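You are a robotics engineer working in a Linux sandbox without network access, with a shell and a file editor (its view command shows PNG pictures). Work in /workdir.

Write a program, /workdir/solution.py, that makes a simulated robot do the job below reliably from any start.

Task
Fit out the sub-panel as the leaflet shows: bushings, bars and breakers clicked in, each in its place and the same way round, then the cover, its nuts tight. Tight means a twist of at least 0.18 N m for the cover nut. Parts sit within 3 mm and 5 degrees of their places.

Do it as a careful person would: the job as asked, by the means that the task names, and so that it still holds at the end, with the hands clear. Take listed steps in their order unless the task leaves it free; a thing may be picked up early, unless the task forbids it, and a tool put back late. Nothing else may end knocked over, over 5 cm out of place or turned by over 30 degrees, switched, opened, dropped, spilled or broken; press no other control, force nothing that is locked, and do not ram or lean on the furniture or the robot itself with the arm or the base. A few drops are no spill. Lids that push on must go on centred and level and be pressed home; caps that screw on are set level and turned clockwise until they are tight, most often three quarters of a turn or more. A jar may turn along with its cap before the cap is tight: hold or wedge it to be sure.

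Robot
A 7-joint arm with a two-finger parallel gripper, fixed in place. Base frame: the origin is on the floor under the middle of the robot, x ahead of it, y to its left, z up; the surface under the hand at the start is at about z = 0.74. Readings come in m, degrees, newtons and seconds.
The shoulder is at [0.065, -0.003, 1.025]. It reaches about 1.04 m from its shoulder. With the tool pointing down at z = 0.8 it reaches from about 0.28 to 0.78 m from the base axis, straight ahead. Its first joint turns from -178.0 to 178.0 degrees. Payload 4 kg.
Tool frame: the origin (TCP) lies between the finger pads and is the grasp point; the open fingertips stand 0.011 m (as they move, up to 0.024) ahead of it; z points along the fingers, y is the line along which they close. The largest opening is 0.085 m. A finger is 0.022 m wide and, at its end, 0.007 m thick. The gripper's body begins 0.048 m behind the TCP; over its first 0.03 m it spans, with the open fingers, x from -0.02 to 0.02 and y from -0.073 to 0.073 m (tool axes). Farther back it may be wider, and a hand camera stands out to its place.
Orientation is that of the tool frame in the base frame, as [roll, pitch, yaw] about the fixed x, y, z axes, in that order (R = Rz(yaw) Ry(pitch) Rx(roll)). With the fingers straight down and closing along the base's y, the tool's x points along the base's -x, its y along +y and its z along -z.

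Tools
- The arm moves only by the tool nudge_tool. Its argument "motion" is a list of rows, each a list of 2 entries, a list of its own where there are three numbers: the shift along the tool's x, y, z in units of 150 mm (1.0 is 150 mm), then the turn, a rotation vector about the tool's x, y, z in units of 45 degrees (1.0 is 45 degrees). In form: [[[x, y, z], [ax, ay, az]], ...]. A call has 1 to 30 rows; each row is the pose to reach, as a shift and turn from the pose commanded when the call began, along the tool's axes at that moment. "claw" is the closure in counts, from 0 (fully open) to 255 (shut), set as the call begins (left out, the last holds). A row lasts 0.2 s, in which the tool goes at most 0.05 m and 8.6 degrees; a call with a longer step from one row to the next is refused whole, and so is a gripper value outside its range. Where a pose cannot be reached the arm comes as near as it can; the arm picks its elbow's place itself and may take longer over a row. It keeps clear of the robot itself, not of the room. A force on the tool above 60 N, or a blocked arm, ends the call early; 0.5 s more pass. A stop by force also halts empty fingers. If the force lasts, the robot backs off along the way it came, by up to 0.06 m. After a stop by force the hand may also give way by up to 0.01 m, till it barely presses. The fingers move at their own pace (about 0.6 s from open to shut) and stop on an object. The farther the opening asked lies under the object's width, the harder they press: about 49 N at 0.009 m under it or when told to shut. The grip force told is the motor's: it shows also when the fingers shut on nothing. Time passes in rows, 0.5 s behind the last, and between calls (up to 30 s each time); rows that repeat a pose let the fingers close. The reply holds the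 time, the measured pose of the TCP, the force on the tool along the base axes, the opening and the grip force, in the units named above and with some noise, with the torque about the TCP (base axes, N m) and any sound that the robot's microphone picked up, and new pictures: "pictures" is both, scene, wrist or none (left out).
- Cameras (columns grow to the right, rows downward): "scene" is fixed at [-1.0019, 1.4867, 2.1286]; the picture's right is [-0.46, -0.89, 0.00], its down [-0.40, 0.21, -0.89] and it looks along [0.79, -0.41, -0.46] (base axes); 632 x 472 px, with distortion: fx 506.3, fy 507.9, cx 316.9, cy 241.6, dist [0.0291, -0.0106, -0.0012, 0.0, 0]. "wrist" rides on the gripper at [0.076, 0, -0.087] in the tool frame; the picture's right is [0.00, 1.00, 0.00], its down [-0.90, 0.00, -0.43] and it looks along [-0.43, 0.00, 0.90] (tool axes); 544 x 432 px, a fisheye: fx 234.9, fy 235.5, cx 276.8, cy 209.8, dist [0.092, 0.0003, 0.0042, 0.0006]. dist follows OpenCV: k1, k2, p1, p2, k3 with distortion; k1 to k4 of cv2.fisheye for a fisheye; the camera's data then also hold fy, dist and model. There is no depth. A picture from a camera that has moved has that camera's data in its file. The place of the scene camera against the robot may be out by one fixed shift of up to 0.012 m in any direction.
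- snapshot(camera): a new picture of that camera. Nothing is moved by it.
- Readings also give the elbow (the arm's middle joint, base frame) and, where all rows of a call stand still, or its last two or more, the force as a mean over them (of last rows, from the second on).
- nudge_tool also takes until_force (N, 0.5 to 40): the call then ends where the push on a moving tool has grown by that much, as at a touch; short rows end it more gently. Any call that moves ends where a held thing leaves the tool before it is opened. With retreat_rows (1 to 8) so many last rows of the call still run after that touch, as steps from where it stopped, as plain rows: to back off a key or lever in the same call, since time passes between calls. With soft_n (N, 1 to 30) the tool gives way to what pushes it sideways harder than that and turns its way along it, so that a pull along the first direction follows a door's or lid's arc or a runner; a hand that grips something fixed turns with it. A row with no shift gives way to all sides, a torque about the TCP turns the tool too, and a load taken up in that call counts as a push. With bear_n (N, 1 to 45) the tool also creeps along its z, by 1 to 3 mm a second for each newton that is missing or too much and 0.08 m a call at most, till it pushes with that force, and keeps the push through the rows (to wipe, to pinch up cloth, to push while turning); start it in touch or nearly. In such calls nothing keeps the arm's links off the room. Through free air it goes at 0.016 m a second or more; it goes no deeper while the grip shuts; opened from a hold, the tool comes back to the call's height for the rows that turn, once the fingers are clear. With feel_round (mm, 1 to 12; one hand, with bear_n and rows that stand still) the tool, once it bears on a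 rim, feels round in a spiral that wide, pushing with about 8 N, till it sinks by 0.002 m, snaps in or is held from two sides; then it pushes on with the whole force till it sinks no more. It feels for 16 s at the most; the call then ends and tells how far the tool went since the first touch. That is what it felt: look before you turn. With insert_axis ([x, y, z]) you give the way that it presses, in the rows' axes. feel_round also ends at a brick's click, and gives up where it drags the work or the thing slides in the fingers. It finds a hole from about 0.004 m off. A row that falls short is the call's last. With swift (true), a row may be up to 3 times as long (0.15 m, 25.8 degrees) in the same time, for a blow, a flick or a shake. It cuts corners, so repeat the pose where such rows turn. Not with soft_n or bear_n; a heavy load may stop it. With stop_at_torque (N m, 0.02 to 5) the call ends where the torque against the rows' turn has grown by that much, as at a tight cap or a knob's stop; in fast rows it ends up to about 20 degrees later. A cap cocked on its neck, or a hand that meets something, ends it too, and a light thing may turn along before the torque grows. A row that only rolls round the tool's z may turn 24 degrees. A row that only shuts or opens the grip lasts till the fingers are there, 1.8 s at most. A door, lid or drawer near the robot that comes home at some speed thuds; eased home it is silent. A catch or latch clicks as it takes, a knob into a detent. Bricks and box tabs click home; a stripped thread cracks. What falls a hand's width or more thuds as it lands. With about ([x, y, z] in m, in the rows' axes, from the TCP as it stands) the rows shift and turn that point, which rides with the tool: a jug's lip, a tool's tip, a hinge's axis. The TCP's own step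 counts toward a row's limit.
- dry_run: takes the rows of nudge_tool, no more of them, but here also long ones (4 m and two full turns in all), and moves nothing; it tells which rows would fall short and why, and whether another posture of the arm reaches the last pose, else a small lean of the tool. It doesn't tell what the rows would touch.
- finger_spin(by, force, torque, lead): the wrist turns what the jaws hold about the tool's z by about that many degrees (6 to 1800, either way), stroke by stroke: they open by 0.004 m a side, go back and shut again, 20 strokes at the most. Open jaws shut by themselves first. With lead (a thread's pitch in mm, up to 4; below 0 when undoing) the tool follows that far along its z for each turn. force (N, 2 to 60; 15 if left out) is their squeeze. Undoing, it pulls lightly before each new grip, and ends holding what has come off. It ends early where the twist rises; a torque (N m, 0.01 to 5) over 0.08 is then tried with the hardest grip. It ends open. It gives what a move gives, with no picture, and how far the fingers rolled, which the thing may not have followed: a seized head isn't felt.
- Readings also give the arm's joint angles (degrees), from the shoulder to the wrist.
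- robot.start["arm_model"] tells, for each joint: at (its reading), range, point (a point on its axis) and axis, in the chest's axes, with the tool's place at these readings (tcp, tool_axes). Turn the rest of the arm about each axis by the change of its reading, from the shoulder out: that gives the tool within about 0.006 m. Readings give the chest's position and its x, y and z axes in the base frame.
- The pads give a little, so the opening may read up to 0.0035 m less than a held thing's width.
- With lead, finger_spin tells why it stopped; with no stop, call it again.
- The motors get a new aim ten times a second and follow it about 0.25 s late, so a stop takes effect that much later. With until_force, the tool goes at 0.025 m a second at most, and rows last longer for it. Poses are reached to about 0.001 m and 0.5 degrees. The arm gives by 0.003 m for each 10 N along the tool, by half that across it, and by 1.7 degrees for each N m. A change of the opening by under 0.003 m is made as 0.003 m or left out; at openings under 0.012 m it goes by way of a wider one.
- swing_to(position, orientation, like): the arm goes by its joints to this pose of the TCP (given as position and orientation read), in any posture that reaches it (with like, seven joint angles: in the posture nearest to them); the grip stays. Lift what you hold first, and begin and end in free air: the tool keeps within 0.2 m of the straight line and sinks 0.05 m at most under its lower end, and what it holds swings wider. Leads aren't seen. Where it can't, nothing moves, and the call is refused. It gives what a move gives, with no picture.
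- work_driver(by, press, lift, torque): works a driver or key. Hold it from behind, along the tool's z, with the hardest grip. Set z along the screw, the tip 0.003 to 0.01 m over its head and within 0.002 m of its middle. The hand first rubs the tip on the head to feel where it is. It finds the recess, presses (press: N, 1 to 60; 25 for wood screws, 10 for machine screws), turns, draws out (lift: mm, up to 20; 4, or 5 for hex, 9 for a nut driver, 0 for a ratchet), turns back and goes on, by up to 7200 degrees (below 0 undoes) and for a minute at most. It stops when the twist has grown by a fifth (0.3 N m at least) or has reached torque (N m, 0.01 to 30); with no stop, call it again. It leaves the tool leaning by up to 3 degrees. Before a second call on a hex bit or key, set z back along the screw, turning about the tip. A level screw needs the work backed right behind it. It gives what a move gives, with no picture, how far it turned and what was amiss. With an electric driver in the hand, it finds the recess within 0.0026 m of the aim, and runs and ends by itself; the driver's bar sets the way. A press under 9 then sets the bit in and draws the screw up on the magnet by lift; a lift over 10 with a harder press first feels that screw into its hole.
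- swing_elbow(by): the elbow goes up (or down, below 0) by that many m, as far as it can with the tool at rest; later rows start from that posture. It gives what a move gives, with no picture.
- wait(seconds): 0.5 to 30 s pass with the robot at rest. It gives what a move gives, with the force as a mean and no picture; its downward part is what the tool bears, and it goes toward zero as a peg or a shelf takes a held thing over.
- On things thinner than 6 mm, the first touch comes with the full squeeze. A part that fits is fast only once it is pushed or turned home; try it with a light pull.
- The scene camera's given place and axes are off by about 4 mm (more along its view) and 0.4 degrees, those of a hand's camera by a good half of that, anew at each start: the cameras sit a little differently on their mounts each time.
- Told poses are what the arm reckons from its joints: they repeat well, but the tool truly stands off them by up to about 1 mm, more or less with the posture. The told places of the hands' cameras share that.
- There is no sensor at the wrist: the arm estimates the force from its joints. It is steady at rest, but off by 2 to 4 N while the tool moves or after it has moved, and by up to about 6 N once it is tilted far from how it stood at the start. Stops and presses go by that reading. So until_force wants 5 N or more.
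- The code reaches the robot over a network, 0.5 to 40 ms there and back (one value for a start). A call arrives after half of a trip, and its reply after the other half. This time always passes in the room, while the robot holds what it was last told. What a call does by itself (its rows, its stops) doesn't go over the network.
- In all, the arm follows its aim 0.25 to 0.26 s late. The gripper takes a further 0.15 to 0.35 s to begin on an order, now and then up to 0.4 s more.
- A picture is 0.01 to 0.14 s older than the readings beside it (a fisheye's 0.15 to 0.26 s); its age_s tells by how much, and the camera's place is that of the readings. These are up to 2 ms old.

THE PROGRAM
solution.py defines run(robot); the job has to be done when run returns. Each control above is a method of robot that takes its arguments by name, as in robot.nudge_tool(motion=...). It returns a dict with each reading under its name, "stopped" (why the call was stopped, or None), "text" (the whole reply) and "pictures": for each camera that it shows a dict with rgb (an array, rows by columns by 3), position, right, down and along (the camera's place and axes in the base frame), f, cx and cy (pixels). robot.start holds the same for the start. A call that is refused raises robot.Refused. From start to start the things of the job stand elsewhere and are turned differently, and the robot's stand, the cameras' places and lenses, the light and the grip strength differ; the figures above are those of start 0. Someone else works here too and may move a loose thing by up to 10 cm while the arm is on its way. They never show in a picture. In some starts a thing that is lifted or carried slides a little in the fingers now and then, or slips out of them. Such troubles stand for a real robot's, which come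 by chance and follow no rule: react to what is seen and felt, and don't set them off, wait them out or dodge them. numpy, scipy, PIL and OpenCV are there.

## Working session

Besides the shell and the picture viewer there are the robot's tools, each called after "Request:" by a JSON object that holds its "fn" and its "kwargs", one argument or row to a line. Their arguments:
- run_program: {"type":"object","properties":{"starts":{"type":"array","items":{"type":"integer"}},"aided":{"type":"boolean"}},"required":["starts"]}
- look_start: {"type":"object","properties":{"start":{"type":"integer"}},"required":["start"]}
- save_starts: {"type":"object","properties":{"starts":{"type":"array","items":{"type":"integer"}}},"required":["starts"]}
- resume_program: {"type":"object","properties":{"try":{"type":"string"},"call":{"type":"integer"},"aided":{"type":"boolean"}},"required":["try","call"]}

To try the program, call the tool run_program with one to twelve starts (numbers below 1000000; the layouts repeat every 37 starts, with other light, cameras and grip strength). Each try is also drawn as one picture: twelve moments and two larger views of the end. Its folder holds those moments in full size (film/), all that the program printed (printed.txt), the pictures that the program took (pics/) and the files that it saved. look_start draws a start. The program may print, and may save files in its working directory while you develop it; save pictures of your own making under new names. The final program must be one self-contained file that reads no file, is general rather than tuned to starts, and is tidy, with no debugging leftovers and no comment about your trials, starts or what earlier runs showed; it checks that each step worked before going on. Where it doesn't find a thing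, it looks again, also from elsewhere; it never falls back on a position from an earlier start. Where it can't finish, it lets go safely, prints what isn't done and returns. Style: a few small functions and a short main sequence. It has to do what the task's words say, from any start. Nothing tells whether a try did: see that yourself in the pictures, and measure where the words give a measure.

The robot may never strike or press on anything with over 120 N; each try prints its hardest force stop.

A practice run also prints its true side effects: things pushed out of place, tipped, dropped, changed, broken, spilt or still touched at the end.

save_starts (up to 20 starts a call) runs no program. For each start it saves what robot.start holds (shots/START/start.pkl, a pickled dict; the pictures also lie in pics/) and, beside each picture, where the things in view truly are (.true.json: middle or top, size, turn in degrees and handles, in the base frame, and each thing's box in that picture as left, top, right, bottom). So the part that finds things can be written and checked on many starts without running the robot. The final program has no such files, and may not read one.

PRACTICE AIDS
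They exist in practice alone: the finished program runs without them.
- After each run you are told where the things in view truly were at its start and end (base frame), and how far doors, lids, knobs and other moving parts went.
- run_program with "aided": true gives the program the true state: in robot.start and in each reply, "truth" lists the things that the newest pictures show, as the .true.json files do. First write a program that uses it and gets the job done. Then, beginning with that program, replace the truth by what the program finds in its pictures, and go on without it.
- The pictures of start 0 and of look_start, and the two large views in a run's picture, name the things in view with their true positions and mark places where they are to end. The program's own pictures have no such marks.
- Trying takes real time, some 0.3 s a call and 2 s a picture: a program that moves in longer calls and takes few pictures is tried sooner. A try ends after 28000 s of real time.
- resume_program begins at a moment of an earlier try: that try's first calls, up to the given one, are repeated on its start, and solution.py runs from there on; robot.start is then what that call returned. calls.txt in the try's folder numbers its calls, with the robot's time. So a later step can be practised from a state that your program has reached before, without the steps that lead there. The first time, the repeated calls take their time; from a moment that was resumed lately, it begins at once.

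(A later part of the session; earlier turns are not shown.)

Request:
{"fn": "run_program", "kwargs": {
  "starts": [25,26,27,28,29,30,31,32,33,34,35,36]
}}

```text
start 25: the program ran to its end; ended at 2638 s after 1159 calls; force stops 0; side effects: none; picture: runs/028_start25/film.png
truly, at the start (base frame, m): sub-panel can middle [0.416, 0.597, 0.781], turned -42.0 degrees; panel cover middle [0.165, 0.781, 0.769], turned -44.0 degrees; double breaker middle [0.538, 0.322, 0.787], turned -45.0 degrees; lighting breaker middle [0.629, 0.382, 0.787], turned -45.0 degrees; cover nut middle [-0.005, 0.733, 0.753], turned -44.0 degrees; arc fault breaker middle [0.556, 0.455, 0.787], turned -45.0 degrees; outlet breaker middle [0.703, 0.308, 0.787], turned -45.0 degrees; lighting breaker middle [0.478, 0.382, 0.787], turned -58.0 degrees; cable bushing middle [0.573, 0.177, 0.759], turned 138.0 degrees; outlet breaker middle [0.592, 0.419, 0.787], turned -45.0 degrees; arc fault breaker middle [0.706, 0.466, 0.752], turned -135.0 degrees; ground bar middle [0.589, 0.231, 0.756], turned -45.0 degrees; neutral bar middle [0.628, 0.27, 0.756], turned -45.0 degrees; cable bushing middle [0.429, 0.295, 0.764], turned -45.0 degrees; cable bushing middle [0.502, 0.192, 0.759], turned -133.0 degrees; cover nut middle [0.082, 0.651, 0.753], turned -44.0 degrees
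truly, at the end (base frame, m): sub-panel can middle [0.416, 0.597, 0.781], turned -42.0 degrees; panel cover middle [0.416, 0.597, 0.821], turned -42.0 degrees; double breaker middle [0.359, 0.648, 0.793], turned -42.0 degrees; lighting breaker middle [0.387, 0.623, 0.793], turned -42.0 degrees; cover nut middle [0.558, 0.594, 0.819], turned -39.0 degrees; arc fault breaker middle [0.406, 0.606, 0.793], turned -43.0 degrees; outlet breaker middle [0.463, 0.555, 0.793], turned -43.0 degrees; lighting breaker middle [0.444, 0.572, 0.793], turned -41.0 degrees; outlet breaker middle [0.425, 0.589, 0.793], turned -42.0 degrees; arc fault breaker middle [0.482, 0.538, 0.793], turned -42.0 degrees; cover nut middle [0.273, 0.601, 0.819], turned 28.0 degrees; cover nut middle [0.398, 0.739, 0.819], turned -18.0 degrees; cover nut middle [0.433, 0.456, 0.819], turned -154.0 degrees; breaker board middle [0.562, 0.315, 0.748], turned -45.0 degrees; sub-panel leaflet middle [0.569, 0.852, 0.873], turned -32.0 degrees
Mishap: the bushing is not where it was.
Mishap: a part slipped out of the fingers.
Mishap: a part slipped out of the fingers.
Mishap: a part slipped out of the fingers.
All parts are fitted and the nuts are tight.

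start 26: the program ran to its end; ended at 2766 s after 1235 calls; force stops 0; side effects: none; picture: runs/028_start26/film.png
truly, at the start (base frame, m): sub-panel can middle [0.438, 0.513, 0.781], turned -130.0 degrees; panel cover middle [0.17, 0.737, 0.769], turned 179.0 degrees; double breaker middle [0.538, 0.251, 0.787], turned -45.0 degrees; lighting breaker middle [0.733, 0.361, 0.752], turned 42.0 degrees; cover nut middle [0.004, 0.654, 0.753], turned -46.0 degrees; arc fault breaker middle [0.678, 0.122, 0.756], turned -36.0 degrees; outlet breaker middle [0.703, 0.238, 0.787], turned -45.0 degrees; lighting breaker middle [0.484, 0.305, 0.787], turned -45.0 degrees; cable bushing middle [0.518, 0.138, 0.759], turned -26.0 degrees; outlet breaker middle [0.592, 0.348, 0.787], turned -45.0 degrees; arc fault breaker middle [0.666, 0.274, 0.787], turned -45.0 degrees; ground bar middle [0.61, 0.169, 0.752], turned -141.0 degrees; neutral bar middle [0.668, 0.413, 0.746], turned 32.0 degrees; cable bushing middle [0.746, 0.193, 0.753], turned 60.0 degrees; cable bushing middle [0.605, 0.224, 0.759], turned 15.0 degrees; cover nut middle [0.088, 0.568, 0.753], turned -46.0 degrees
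truly, at the end (base frame, m): sub-panel can middle [0.438, 0.514, 0.781], turned -130.0 degrees; panel cover middle [0.438, 0.514, 0.821], turned -131.0 degrees; double breaker middle [0.487, 0.572, 0.793], turned -130.0 degrees; lighting breaker middle [0.413, 0.485, 0.793], turned -130.0 degrees; cover nut middle [0.436, 0.656, 0.819], turned -49.0 degrees; arc fault breaker middle [0.381, 0.446, 0.793], turned -130.0 degrees; outlet breaker middle [0.397, 0.465, 0.793], turned -130.0 degrees; lighting breaker middle [0.462, 0.543, 0.793], turned -130.0 degrees; outlet breaker middle [0.43, 0.504, 0.793], turned -130.0 degrees; arc fault breaker middle [0.446, 0.523, 0.793], turned -130.0 degrees; cover nut middle [0.44, 0.371, 0.819], turned -36.0 degrees; cover nut middle [0.297, 0.491, 0.819], turned 128.0 degrees; cover nut middle [0.579, 0.537, 0.819], turned 148.0 degrees; breaker board middle [0.562, 0.244, 0.748], turned -45.0 degrees; sub-panel leaflet middle [0.604, 0.734, 0.873], turned -45.0 degrees
Mishap: the neutral bar is not where it was.
Mishap: a part slipped out of the fingers.
Mishap: a part slipped out of the fingers.
Mishap: the double breaker did not click in.
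All parts are fitted and the nuts are tight.

start 27: the program ran to its end; ended at 2308 s after 1045 calls; force stops 0; side effects: none; picture: runs/028_start27/film.png
truly, at the start (base frame, m): sub-panel can middle [0.439, 0.544, 0.781], turned -46.0 degrees; panel cover middle [0.187, 0.788, 0.769], turned 22.0 degrees; double breaker middle [0.573, 0.286, 0.787], turned -45.0 degrees; lighting breaker middle [0.753, 0.411, 0.752], turned 55.0 degrees; cover nut middle [0.053, 0.689, 0.753], turned -46.0 degrees; arc fault breaker middle [0.591, 0.42, 0.787], turned -45.0 degrees; outlet breaker middle [0.738, 0.273, 0.787], turned -45.0 degrees; lighting breaker middle [0.52, 0.34, 0.787], turned -45.0 degrees; cable bushing middle [0.578, 0.146, 0.764], turned -45.0 degrees; outlet breaker middle [0.628, 0.383, 0.787], turned -45.0 degrees; arc fault breaker middle [0.701, 0.31, 0.787], turned -45.0 degrees; ground bar middle [0.626, 0.221, 0.752], turned 149.0 degrees; neutral bar middle [0.663, 0.235, 0.756], turned -45.0 degrees; cable bushing middle [0.47, 0.225, 0.759], turned 42.0 degrees; cable bushing middle [0.547, 0.193, 0.759], turned -29.0 degrees; cover nut middle [0.137, 0.603, 0.753], turned -46.0 degrees
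truly, at the end (base frame, m): sub-panel can middle [0.438, 0.543, 0.781], turned -46.0 degrees; panel cover middle [0.438, 0.543, 0.821], turned -45.0 degrees; double breaker middle [0.384, 0.598, 0.793], turned -46.0 degrees; lighting breaker middle [0.464, 0.516, 0.794], turned -45.0 degrees; cover nut middle [0.58, 0.531, 0.819], turned -119.0 degrees; arc fault breaker middle [0.5, 0.48, 0.793], turned -45.0 degrees; outlet breaker middle [0.482, 0.498, 0.793], turned -45.0 degrees; lighting breaker middle [0.411, 0.57, 0.793], turned -46.0 degrees; outlet breaker middle [0.446, 0.535, 0.793], turned -45.0 degrees; arc fault breaker middle [0.429, 0.552, 0.793], turned -46.0 degrees; cover nut middle [0.296, 0.555, 0.819], turned -170.0 degrees; cover nut middle [0.447, 0.401, 0.819], turned 24.0 degrees; cover nut middle [0.428, 0.686, 0.819], turned 115.0 degrees; breaker board middle [0.597, 0.279, 0.748], turned -45.0 degrees; sub-panel leaflet middle [0.632, 0.786, 0.873], turned -44.0 degrees
All parts are fitted and the nuts are tight.

start 28: the program ran to its end; ended at 2317 s after 1043 calls; force stops 0; side effects: none; picture: runs/028_start28/film.png
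truly, at the start (base frame, m): sub-panel can middle [0.548, 0.006, 0.781], turned -87.0 degrees; panel cover middle [0.541, 0.373, 0.769], turned 145.0 degrees; double breaker middle [0.458, -0.253, 0.787], turned -90.0 degrees; lighting breaker middle [0.565, -0.275, 0.787], turned -90.0 degrees; cover nut middle [0.337, 0.424, 0.753], turned -119.0 degrees; arc fault breaker middle [0.565, -0.171, 0.787], turned -90.0 degrees; outlet breaker middle [0.565, -0.379, 0.787], turned -90.0 degrees; lighting breaker middle [0.458, -0.177, 0.787], turned -90.0 degrees; cable bushing middle [0.362, -0.355, 0.764], turned -90.0 degrees; outlet breaker middle [0.424, -0.473, 0.752], turned 18.0 degrees; arc fault breaker middle [0.671, -0.31, 0.78], turned 30.0 degrees; ground bar middle [0.417, -0.348, 0.752], turned 81.0 degrees; neutral bar middle [0.485, -0.353, 0.756], turned -90.0 degrees; cable bushing middle [0.324, -0.451, 0.753], turned -17.0 degrees; cable bushing middle [0.35, -0.304, 0.759], turned -91.0 degrees; cover nut middle [0.354, 0.289, 0.753], turned -88.0 degrees
truly, at the end (base frame, m): sub-panel can middle [0.547, 0.007, 0.781], turned -87.0 degrees; panel cover middle [0.547, 0.007, 0.821], turned -87.0 degrees; double breaker middle [0.543, 0.083, 0.793], turned -87.0 degrees; lighting breaker middle [0.545, 0.045, 0.793], turned -87.0 degrees; cover nut middle [0.635, 0.119, 0.819], turned 112.0 degrees; arc fault breaker middle [0.552, -0.082, 0.793], turned -87.0 degrees; outlet breaker middle [0.548, -0.006, 0.793], turned -87.0 degrees; lighting breaker middle [0.549, -0.031, 0.793], turned -87.0 degrees; outlet breaker middle [0.551, -0.057, 0.793], turned -87.0 degrees; arc fault breaker middle [0.547, 0.02, 0.793], turned -87.0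 degrees; cover nut middle [0.449, 0.11, 0.819], turned -33.0 degrees; cover nut middle [0.646, -0.096, 0.819], turned -5.0 degrees; cover nut middle [0.46, -0.106, 0.819], turned -164.0 degrees; sub-panel leaflet middle [0.847, 0.086, 0.873], turned -83.0 degrees; breaker board middle [0.47, -0.275, 0.748], turned -90.0 degrees
Mishap: the ground bar is not where it was.
Mishap: the outlet breaker did not go into its place.
All parts are fitted and the nuts are tight.

start 29: the program ran to its end; ended at 3121 s after 1372 calls; force stops 0; side effects: none; picture: runs/028_start29/film.png
truly, at the start (base frame, m): sub-panel can middle [0.7, 0.108, 0.781], turned -87.0 degrees; panel cover middle [0.728, 0.425, 0.769], turned -98.0 degrees; double breaker middle [0.608, -0.153, 0.787], turned -90.0 degrees; lighting breaker middle [0.82, -0.186, 0.752], turned -2.0 degrees; cover nut middle [0.508, 0.569, 0.747], turned 88.0 degrees; arc fault breaker middle [0.715, -0.071, 0.787], turned -90.0 degrees; outlet breaker middle [0.519, -0.344, 0.756], turned -83.0 degrees; lighting breaker middle [0.608, -0.077, 0.787], turned -90.0 degrees; cable bushing middle [0.512, -0.255, 0.764], turned -90.0 degrees; outlet breaker middle [0.715, -0.123, 0.787], turned -90.0 degrees; arc fault breaker middle [0.715, -0.227, 0.787], turned -90.0 degrees; ground bar middle [0.58, -0.253, 0.756], turned -90.0 degrees; neutral bar middle [0.635, -0.253, 0.756], turned -90.0 degrees; cable bushing middle [0.493, -0.134, 0.759], turned -147.0 degrees; cable bushing middle [0.532, -0.194, 0.759], turned 148.0 degrees; cover nut middle [0.579, 0.477, 0.753], turned 171.0 degrees
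truly, at the end (base frame, m): sub-panel can middle [0.696, 0.107, 0.781], turned -86.0 degrees; panel cover middle [0.696, 0.107, 0.821], turned -86.0 degrees; double breaker middle [0.691, 0.183, 0.793], turned -86.0 degrees; lighting breaker middle [0.699, 0.069, 0.793], turned -86.0 degrees; cover nut middle [0.797, 0.006, 0.819], turned -90.0 degrees; arc fault breaker middle [0.695, 0.12, 0.793], turned -86.0 degrees; outlet breaker middle [0.701, 0.044, 0.793], turned -86.0 degrees; lighting breaker middle [0.693, 0.145, 0.793], turned -86.0 degrees; outlet breaker middle [0.697, 0.095, 0.793], turned -86.0 degrees; arc fault breaker middle [0.703, 0.019, 0.793], turned -86.0 degrees; cover nut middle [0.781, 0.222, 0.819], turned 117.0 degrees; cover nut middle [0.596, 0.208, 0.819], turned -32.0 degrees; cover nut middle [0.611, -0.007, 0.819], turned -47.0 degrees; breaker board middle [0.619, -0.175, 0.748], turned -90.0 degrees; sub-panel leaflet middle [0.98, 0.196, 0.873], turned -91.0 degrees
Mishap: a part slipped out of the fingers.
Mishap: a part slipped out of the fingers.
Mishap: the neutral bar did not go into its place.
Mishap: a part slipped out of the fingers.
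Mishap: a part slipped out of the fingers.
Mishap: a part slipped out of the fingers.
All parts are fitted and the nuts are tight.

start 30: the program ran to its end; ended at 2572 s after 1151 calls; force stops 0; side effects: none; picture: runs/028_start30/film.png
truly, at the start (base frame, m): sub-panel can middle [0.417, 0.446, 0.781], turned -45.0 degrees; panel cover middle [0.168, 0.667, 0.769], turned 114.0 degrees; double breaker middle [0.538, 0.18, 0.787], turned -45.0 degrees; lighting breaker middle [0.629, 0.241, 0.787], turned -45.0 degrees; cover nut middle [-0.011, 0.561, 0.753], turned -36.0 degrees; arc fault breaker middle [0.556, 0.314, 0.787], turned -45.0 degrees; outlet breaker middle [0.707, 0.071, 0.752], turned -131.0 degrees; lighting breaker middle [0.484, 0.234, 0.787], turned -45.0 degrees; cable bushing middle [0.542, 0.04, 0.764], turned -45.0 degrees; outlet breaker middle [0.601, -0.035, 0.752], turned 40.0 degrees; arc fault breaker middle [0.69, 0.33, 0.752], turned -60.0 degrees; ground bar middle [0.578, 0.07, 0.752], turned -47.0 degrees; neutral bar middle [0.584, 0.15, 0.752], turned -151.0 degrees; cable bushing middle [0.417, 0.185, 0.76], turned -29.0 degrees; cable bushing middle [0.486, 0.097, 0.764], turned -45.0 degrees; cover nut middle [0.071, 0.497, 0.753], turned 6.0 degrees
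truly, at the end (base frame, m): sub-panel can middle [0.417, 0.446, 0.781], turned -45.0 degrees; panel cover middle [0.417, 0.446, 0.821], turned -45.0 degrees; double breaker middle [0.363, 0.5, 0.793], turned -45.0 degrees; lighting breaker middle [0.39, 0.473, 0.793], turned -45.0 degrees; cover nut middle [0.427, 0.304, 0.819], turned -173.0 degrees; arc fault breaker middle [0.408, 0.455, 0.793], turned -45.0 degrees; outlet breaker middle [0.462, 0.401, 0.793], turned -45.0 degrees; lighting breaker middle [0.444, 0.419, 0.793], turned -45.0 degrees; outlet breaker middle [0.426, 0.437, 0.793], turned -45.0 degrees; arc fault breaker middle [0.48, 0.383, 0.793], turned -45.0 degrees; cover nut middle [0.559, 0.435, 0.819], turned 69.0 degrees; cover nut middle [0.275, 0.457, 0.819], turned 15.0 degrees; cover nut middle [0.406, 0.588, 0.819], turned -124.0 degrees; breaker board middle [0.562, 0.173, 0.748], turned -45.0 degrees; sub-panel leaflet middle [0.561, 0.664, 0.873], turned -47.0 degrees
Mishap: the neutral bar did not click in.
All parts are fitted and the nuts are tight.

start 31: the program ran to its end; ended at 2370 s after 1043 calls; force stops 0; side effects: none; picture: runs/028_start31/film.png
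truly, at the start (base frame, m): sub-panel can middle [0.649, 0.161, 0.781], turned -85.0 degrees; panel cover middle [0.641, 0.477, 0.769], turned 146.0 degrees; double breaker middle [0.558, -0.103, 0.787], turned -90.0 degrees; lighting breaker middle [0.665, -0.125, 0.787], turned -90.0 degrees; cover nut middle [0.489, 0.603, 0.753], turned -101.0 degrees; arc fault breaker middle [0.665, -0.021, 0.787], turned -90.0 degrees; outlet breaker middle [0.665, -0.229, 0.787], turned -90.0 degrees; lighting breaker middle [0.662, -0.295, 0.756], turned -90.0 degrees; cable bushing middle [0.462, -0.205, 0.764], turned -90.0 degrees; outlet breaker middle [0.665, -0.073, 0.787], turned -90.0 degrees; arc fault breaker middle [0.767, -0.099, 0.752], turned 172.0 degrees; ground bar middle [0.53, -0.203, 0.756], turned -90.0 degrees; neutral bar middle [0.585, -0.203, 0.756], turned -90.0 degrees; cable bushing middle [0.429, -0.288, 0.753], turned 164.0 degrees; cable bushing middle [0.489, -0.141, 0.759], turned -50.0 degrees; cover nut middle [0.467, 0.485, 0.753], turned -101.0 degrees
truly, at the end (base frame, m): sub-panel can middle [0.649, 0.161, 0.781], turned -85.0 degrees; panel cover middle [0.647, 0.161, 0.821], turned -85.0 degrees; double breaker middle [0.642, 0.237, 0.793], turned -85.0 degrees; lighting breaker middle [0.645, 0.199, 0.793], turned -85.0 degrees; cover nut middle [0.75, 0.061, 0.819], turned 161.0 degrees; arc fault breaker middle [0.648, 0.174, 0.793], turned -85.0 degrees; outlet breaker middle [0.654, 0.098, 0.793], turned -85.0 degrees; lighting breaker middle [0.652, 0.123, 0.793], turned -85.0 degrees; outlet breaker middle [0.65, 0.148, 0.793], turned -86.0 degrees; arc fault breaker middle [0.656, 0.072, 0.793], turned -85.0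 degrees; cover nut middle [0.547, 0.261, 0.819], turned 134.0 degrees; cover nut middle [0.564, 0.046, 0.819], turned 165.0 degrees; cover nut middle [0.733, 0.276, 0.819], turned 50.0 degrees; breaker board middle [0.57, -0.125, 0.748], turned -90.0 degrees; sub-panel leaflet middle [0.948, 0.159, 0.873], turned -84.0 degrees
Mishap: the nut is not where it was.
All parts are fitted and the nuts are tight.

start 32: the program ran to its end; ended at 2663 s after 1131 calls; force stops 0; side effects: none; picture: runs/028_start32/film.png
truly, at the start (base frame, m): sub-panel can middle [0.622, 0.184, 0.781], turned -92.0 degrees; panel cover middle [0.617, 0.551, 0.769], turned 34.0 degrees; double breaker middle [0.558, -0.103, 0.787], turned -90.0 degrees; lighting breaker middle [0.755, -0.095, 0.756], turned 0.0 degrees; cover nut middle [0.433, 0.595, 0.753], turned 111.0 degrees; arc fault breaker middle [0.665, -0.021, 0.787], turned -90.0 degrees; outlet breaker middle [0.665, -0.229, 0.787], turned -90.0 degrees; lighting breaker middle [0.558, -0.027, 0.787], turned -90.0 degrees; cable bushing middle [0.462, -0.205, 0.764], turned -90.0 degrees; outlet breaker middle [0.665, -0.073, 0.787], turned -90.0 degrees; arc fault breaker middle [0.665, -0.177, 0.787], turned -90.0 degrees; ground bar middle [0.496, -0.146, 0.752], turned -90.0 degrees; neutral bar middle [0.563, -0.164, 0.752], turned 168.0 degrees; cable bushing middle [0.514, -0.302, 0.753], turned -67.0 degrees; cable bushing middle [0.462, -0.125, 0.764], turned -90.0 degrees; cover nut middle [0.454, 0.475, 0.753], turned 30.0 degrees
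truly, at the end (base frame, m): sub-panel can middle [0.622, 0.183, 0.781], turned -92.0 degrees; panel cover middle [0.621, 0.183, 0.821], turned -92.0 degrees; double breaker middle [0.624, 0.26, 0.793], turned -92.0 degrees; lighting breaker middle [0.62, 0.145, 0.793], turned -92.0 degrees; cover nut middle [0.718, 0.289, 0.819], turned 32.0 degrees; arc fault breaker middle [0.622, 0.196, 0.793], turned -92.0 degrees; outlet breaker middle [0.62, 0.12, 0.793], turned -92.0 degrees; lighting breaker middle [0.623, 0.222, 0.793], turned -92.0 degrees; outlet breaker middle [0.621, 0.171, 0.793], turned -92.0 degrees; arc fault breaker middle [0.619, 0.095, 0.793], turned -92.0 degrees; cover nut middle [0.711, 0.073, 0.819], turned 61.0 degrees; cover nut middle [0.532, 0.294, 0.819], turned 7.0 degrees; cover nut middle [0.525, 0.078, 0.819], turned 72.0 degrees; breaker board middle [0.57, -0.125, 0.748], turned -90.0 degrees; sub-panel leaflet middle [0.963, 0.159, 0.873], turned -82.0 degrees
Mishap: a part slipped out of the fingers.
Mishap: a part slipped out of the fingers.
Mishap: a part slipped out of the fingers.
Mishap: a part slipped out of the fingers.
Mishap: a part slipped out of the fingers.
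All parts are fitted and the nuts are tight.

start 33: the program ran to its end; ended at 2479 s after 1068 calls; force stops 0; side effects: none; picture: runs/028_start33/film.png
truly, at the start (base frame, m): sub-panel can middle [0.598, 0.122, 0.781], turned -83.0 degrees; panel cover middle [0.594, 0.437, 0.769], turned 6.0 degrees; double breaker middle [0.508, -0.153, 0.787], turned -90.0 degrees; lighting breaker middle [0.615, -0.175, 0.787], turned -90.0 degrees; cover nut middle [0.397, 0.523, 0.753], turned -88.0 degrees; arc fault breaker middle [0.615, -0.071, 0.787], turned -90.0 degrees; outlet breaker middle [0.402, -0.146, 0.786], turned -83.0 degrees; lighting breaker middle [0.508, -0.077, 0.787], turned -90.0 degrees; cable bushing middle [0.71, -0.151, 0.753], turned -68.0 degrees; outlet breaker middle [0.569, -0.38, 0.752], turned -157.0 degrees; arc fault breaker middle [0.615, -0.227, 0.787], turned -90.0 degrees; ground bar middle [0.48, -0.253, 0.756], turned -90.0 degrees; neutral bar middle [0.521, -0.238, 0.752], turned 69.0 degrees; cable bushing middle [0.412, -0.095, 0.764], turned -90.0 degrees; cable bushing middle [0.394, -0.202, 0.76], turned 29.0 degrees; cover nut middle [0.4, 0.403, 0.753], turned -88.0 degrees
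truly, at the end (base frame, m): sub-panel can middle [0.598, 0.122, 0.781], turned -83.0 degrees; panel cover middle [0.598, 0.122, 0.821], turned -83.0 degrees; double breaker middle [0.589, 0.198, 0.793], turned -83.0 degrees; lighting breaker middle [0.593, 0.16, 0.793], turned -84.0 degrees; cover nut middle [0.493, 0.218, 0.819], turned 159.0 degrees; arc fault breaker middle [0.609, 0.034, 0.793], turned -83.0 degrees; outlet breaker middle [0.6, 0.109, 0.793], turned -83.0 degrees; lighting breaker middle [0.603, 0.084, 0.793], turned -83.0 degrees; outlet breaker middle [0.606, 0.059, 0.793], turned -83.0 degrees; arc fault breaker middle [0.596, 0.135, 0.793], turned -83.0 degrees; cover nut middle [0.519, 0.004, 0.819], turned -23.0 degrees; cover nut middle [0.703, 0.026, 0.819], turned -145.0 degrees; cover nut middle [0.677, 0.24, 0.819], turned -16.0 degrees; sub-panel leaflet middle [0.911, 0.153, 0.873], turned -80.0 degrees; breaker board middle [0.52, -0.175, 0.748], turned -90.0 degrees
Mishap: the bushing is not where it was.
Mishap: a part slipped out of the fingers.
Mishap: a part slipped out of the fingers.
Mishap: a part slipped out of the fingers.
All parts are fitted and the nuts are tight.

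start 34: the program ran to its end; ended at 2593 s after 1171 calls; force stops 0; side effects: none; picture: runs/028_start34/film.png
truly, at the start (base frame, m): sub-panel can middle [0.473, 0.511, 0.781], turned -41.0 degrees; panel cover middle [0.24, 0.686, 0.769], turned -45.0 degrees; double breaker middle [0.609, 0.251, 0.787], turned -45.0 degrees; lighting breaker middle [0.79, 0.377, 0.752], turned -140.0 degrees; cover nut middle [0.069, 0.642, 0.753], turned -45.0 degrees; arc fault breaker middle [0.626, 0.385, 0.787], turned -45.0 degrees; outlet breaker middle [0.836, 0.202, 0.756], turned -45.0 degrees; lighting breaker middle [0.555, 0.305, 0.787], turned -45.0 degrees; cable bushing middle [0.655, 0.116, 0.759], turned -132.0 degrees; outlet breaker middle [0.663, 0.348, 0.787], turned -45.0 degrees; arc fault breaker middle [0.737, 0.274, 0.787], turned -45.0 degrees; ground bar middle [0.66, 0.161, 0.756], turned -45.0 degrees; neutral bar middle [0.696, 0.211, 0.752], turned -57.0 degrees; cable bushing middle [0.483, 0.246, 0.759], turned 121.0 degrees; cable bushing middle [0.573, 0.132, 0.759], turned 58.0 degrees; cover nut middle [0.154, 0.557, 0.753], turned -45.0 degrees
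truly, at the end (base frame, m): sub-panel can middle [0.472, 0.51, 0.781], turned -41.0 degrees; panel cover middle [0.471, 0.509, 0.821], turned -42.0 degrees; double breaker middle [0.415, 0.561, 0.793], turned -41.0 degrees; lighting breaker middle [0.501, 0.485, 0.793], turned -41.0 degrees; cover nut middle [0.453, 0.651, 0.819], turned -73.0 degrees; arc fault breaker middle [0.463, 0.518, 0.793], turned -41.0 degrees; outlet breaker middle [0.52, 0.468, 0.793], turned -42.0 degrees; lighting breaker middle [0.444, 0.535, 0.793], turned -41.0 degrees; outlet breaker middle [0.482, 0.502, 0.793], turned -42.0 degrees; arc fault breaker middle [0.539, 0.451, 0.793], turned -41.0 degrees; cover nut middle [0.492, 0.369, 0.819], turned 46.0 degrees; cover nut middle [0.615, 0.508, 0.819], turned 76.0 degrees; cover nut middle [0.33, 0.512, 0.819], turned 77.0 degrees; sub-panel leaflet middle [0.697, 0.725, 0.873], turned -25.0 degrees; breaker board middle [0.632, 0.244, 0.748], turned -45.0 degrees
Mishap: the hand met something on its way down.
Mishap: the lighting breaker is not where it was.
Mishap: the lighting breaker is not where it was.
All parts are fitted and the nuts are tight.

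start 35: the program ran to its end; ended at 1946 s after 616 calls; force stops 0; side effects: none; picture: runs/028_start35/film.png
truly, at the start (base frame, m): sub-panel can middle [0.46, 0.398, 0.781], turned -46.0 degrees; panel cover middle [0.152, 0.659, 0.769], turned -63.0 degrees; double breaker middle [0.567, 0.141, 0.787], turned -45.0 degrees; lighting breaker middle [0.699, 0.164, 0.787], turned -176.0 degrees; cover nut middle [0.041, 0.548, 0.753], turned -41.0 degrees; arc fault breaker middle [0.585, 0.274, 0.787], turned -45.0 degrees; outlet breaker middle [0.671, -0.032, 0.756], turned -45.0 degrees; lighting breaker middle [0.513, 0.195, 0.787], turned -45.0 degrees; cable bushing middle [0.57, 0.001, 0.764], turned -45.0 degrees; outlet breaker middle [0.622, 0.237, 0.787], turned -45.0 degrees; arc fault breaker middle [0.724, 0.288, 0.752], turned -43.0 degrees; ground bar middle [0.617, 0.05, 0.756], turned -45.0 degrees; neutral bar middle [0.779, 0.204, 0.746], turned 159.0 degrees; cable bushing middle [0.458, 0.115, 0.764], turned -45.0 degrees; cable bushing middle [0.514, 0.058, 0.764], turned -45.0 degrees; cover nut middle [0.131, 0.469, 0.753], turned -41.0 degrees
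truly, at the end (base frame, m): sub-panel can middle [0.46, 0.398, 0.781], turned -46.0 degrees; panel cover middle [0.152, 0.659, 0.769], turned -63.0 degrees; double breaker middle [0.406, 0.453, 0.793], turned -46.0 degrees; lighting breaker middle [0.486, 0.371, 0.793], turned -46.0 degrees; cover nut middle [0.041, 0.548, 0.753], turned -41.0 degrees; arc fault breaker middle [0.451, 0.407, 0.793], turned -46.0 degrees; outlet breaker middle [0.671, -0.032, 0.756], turned -45.0 degrees; lighting breaker middle [0.433, 0.426, 0.793], turned -46.0 degrees; cable bushing middle [0.405, 0.345, 0.771], turned 104.0 degrees; outlet breaker middle [0.469, 0.389, 0.793], turned -46.0 degrees; arc fault breaker middle [0.724, 0.288, 0.752], turned -43.0 degrees; ground bar middle [0.542, 0.411, 0.78], turned -46.0 degrees; neutral bar middle [0.475, 0.48, 0.78], turned -46.0 degrees; cable bushing middle [0.446, 0.302, 0.771], turned 41.0 degrees; cable bushing middle [0.363, 0.387, 0.771], turned 51.0 degrees; cover nut middle [0.131, 0.469, 0.753], turned -41.0 degrees
Mishap: no outlet breaker was found.
Mishap: no outlet breaker was found.
Mishap: no outlet breaker was found.
Mishap: no outlet breaker was found.
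Mishap: no outlet breaker was found.
Mishap: no outlet breaker was found.
Mishap: no outlet breaker was found.
Stopped: no outlet breaker was found. Not done: outlet breaker, arc fault breaker, cover, nut, nut, nut, nut.

start 36: the program ran to its end; ended at 5045 s after 2004 calls; force stops 0; side effects: none; picture: runs/028_start36/film.png
truly, at the start (base frame, m): sub-panel can middle [0.595, 0.107, 0.781], turned -90.0 degrees; panel cover middle [0.611, 0.424, 0.769], turned -167.0 degrees; double breaker middle [0.508, -0.153, 0.787], turned -90.0 degrees; lighting breaker middle [0.693, -0.127, 0.78], turned 11.0 degrees; cover nut middle [0.428, 0.466, 0.753], turned 20.0 degrees; arc fault breaker middle [0.615, -0.071, 0.787], turned -90.0 degrees; outlet breaker middle [0.615, -0.279, 0.787], turned -90.0 degrees; lighting breaker middle [0.508, -0.077, 0.787], turned -90.0 degrees; cable bushing middle [0.412, -0.255, 0.764], turned -90.0 degrees; outlet breaker middle [0.618, -0.343, 0.756], turned -84.0 degrees; arc fault breaker middle [0.615, -0.227, 0.787], turned -90.0 degrees; ground bar middle [0.491, -0.258, 0.752], turned 63.0 degrees; neutral bar middle [0.735, -0.241, 0.746], turned -130.0 degrees; cable bushing middle [0.412, -0.095, 0.764], turned -90.0 degrees; cable bushing middle [0.412, -0.175, 0.764], turned -90.0 degrees; cover nut middle [0.429, 0.362, 0.753], turned -74.0 degrees
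truly, at the end (base frame, m): 
Mishap: a part slipped out of the fingers.
Mishap: a part slipped out of the fingers.
Mishap: the outlet breaker is not where it was.
Mishap: a part slipped out of the fingers.
Mishap: a part slipped out of the fingers.
Mishap: the nut is not where it was.
Mishap: a part slipped out of the fingers.
Mishap: a part slipped out of the fingers.
Mishap: a part slipped out of the fingers.
Stopped: too many moves were needed. Not done: nut.
```

```bash
cd /workdir && ls runs/028_start35 runs/028_start36 && ls runs/028_start35/pics | wc -l && wc -l src/*.py && tail -5 runs/028_start35/calls.txt | cut -c1-200
```

```text
runs/028_start35:
calls.txt
film
film.png
pics
printed.txt
solution.py

runs/028_start36:
calls.txt
film
film.png
pics
printed.txt
solution.py
366
   101 src/a_geom.py
   202 src/b_shapes.py
   195 src/c_vision.py
   394 src/d_search.py
   185 src/e_arm.py
   333 src/f_plan.py
   308 src/g_world.py
   310 src/h_hands.py
   170 src/z_job.py
  2198 total
612 1912.3 s nudge_tool
613 1913.0 s nudge_tool
614 1944.4 s nudge_tool
615 1945.1 s nudge_tool
616 1946.1 s nudge_tool
```

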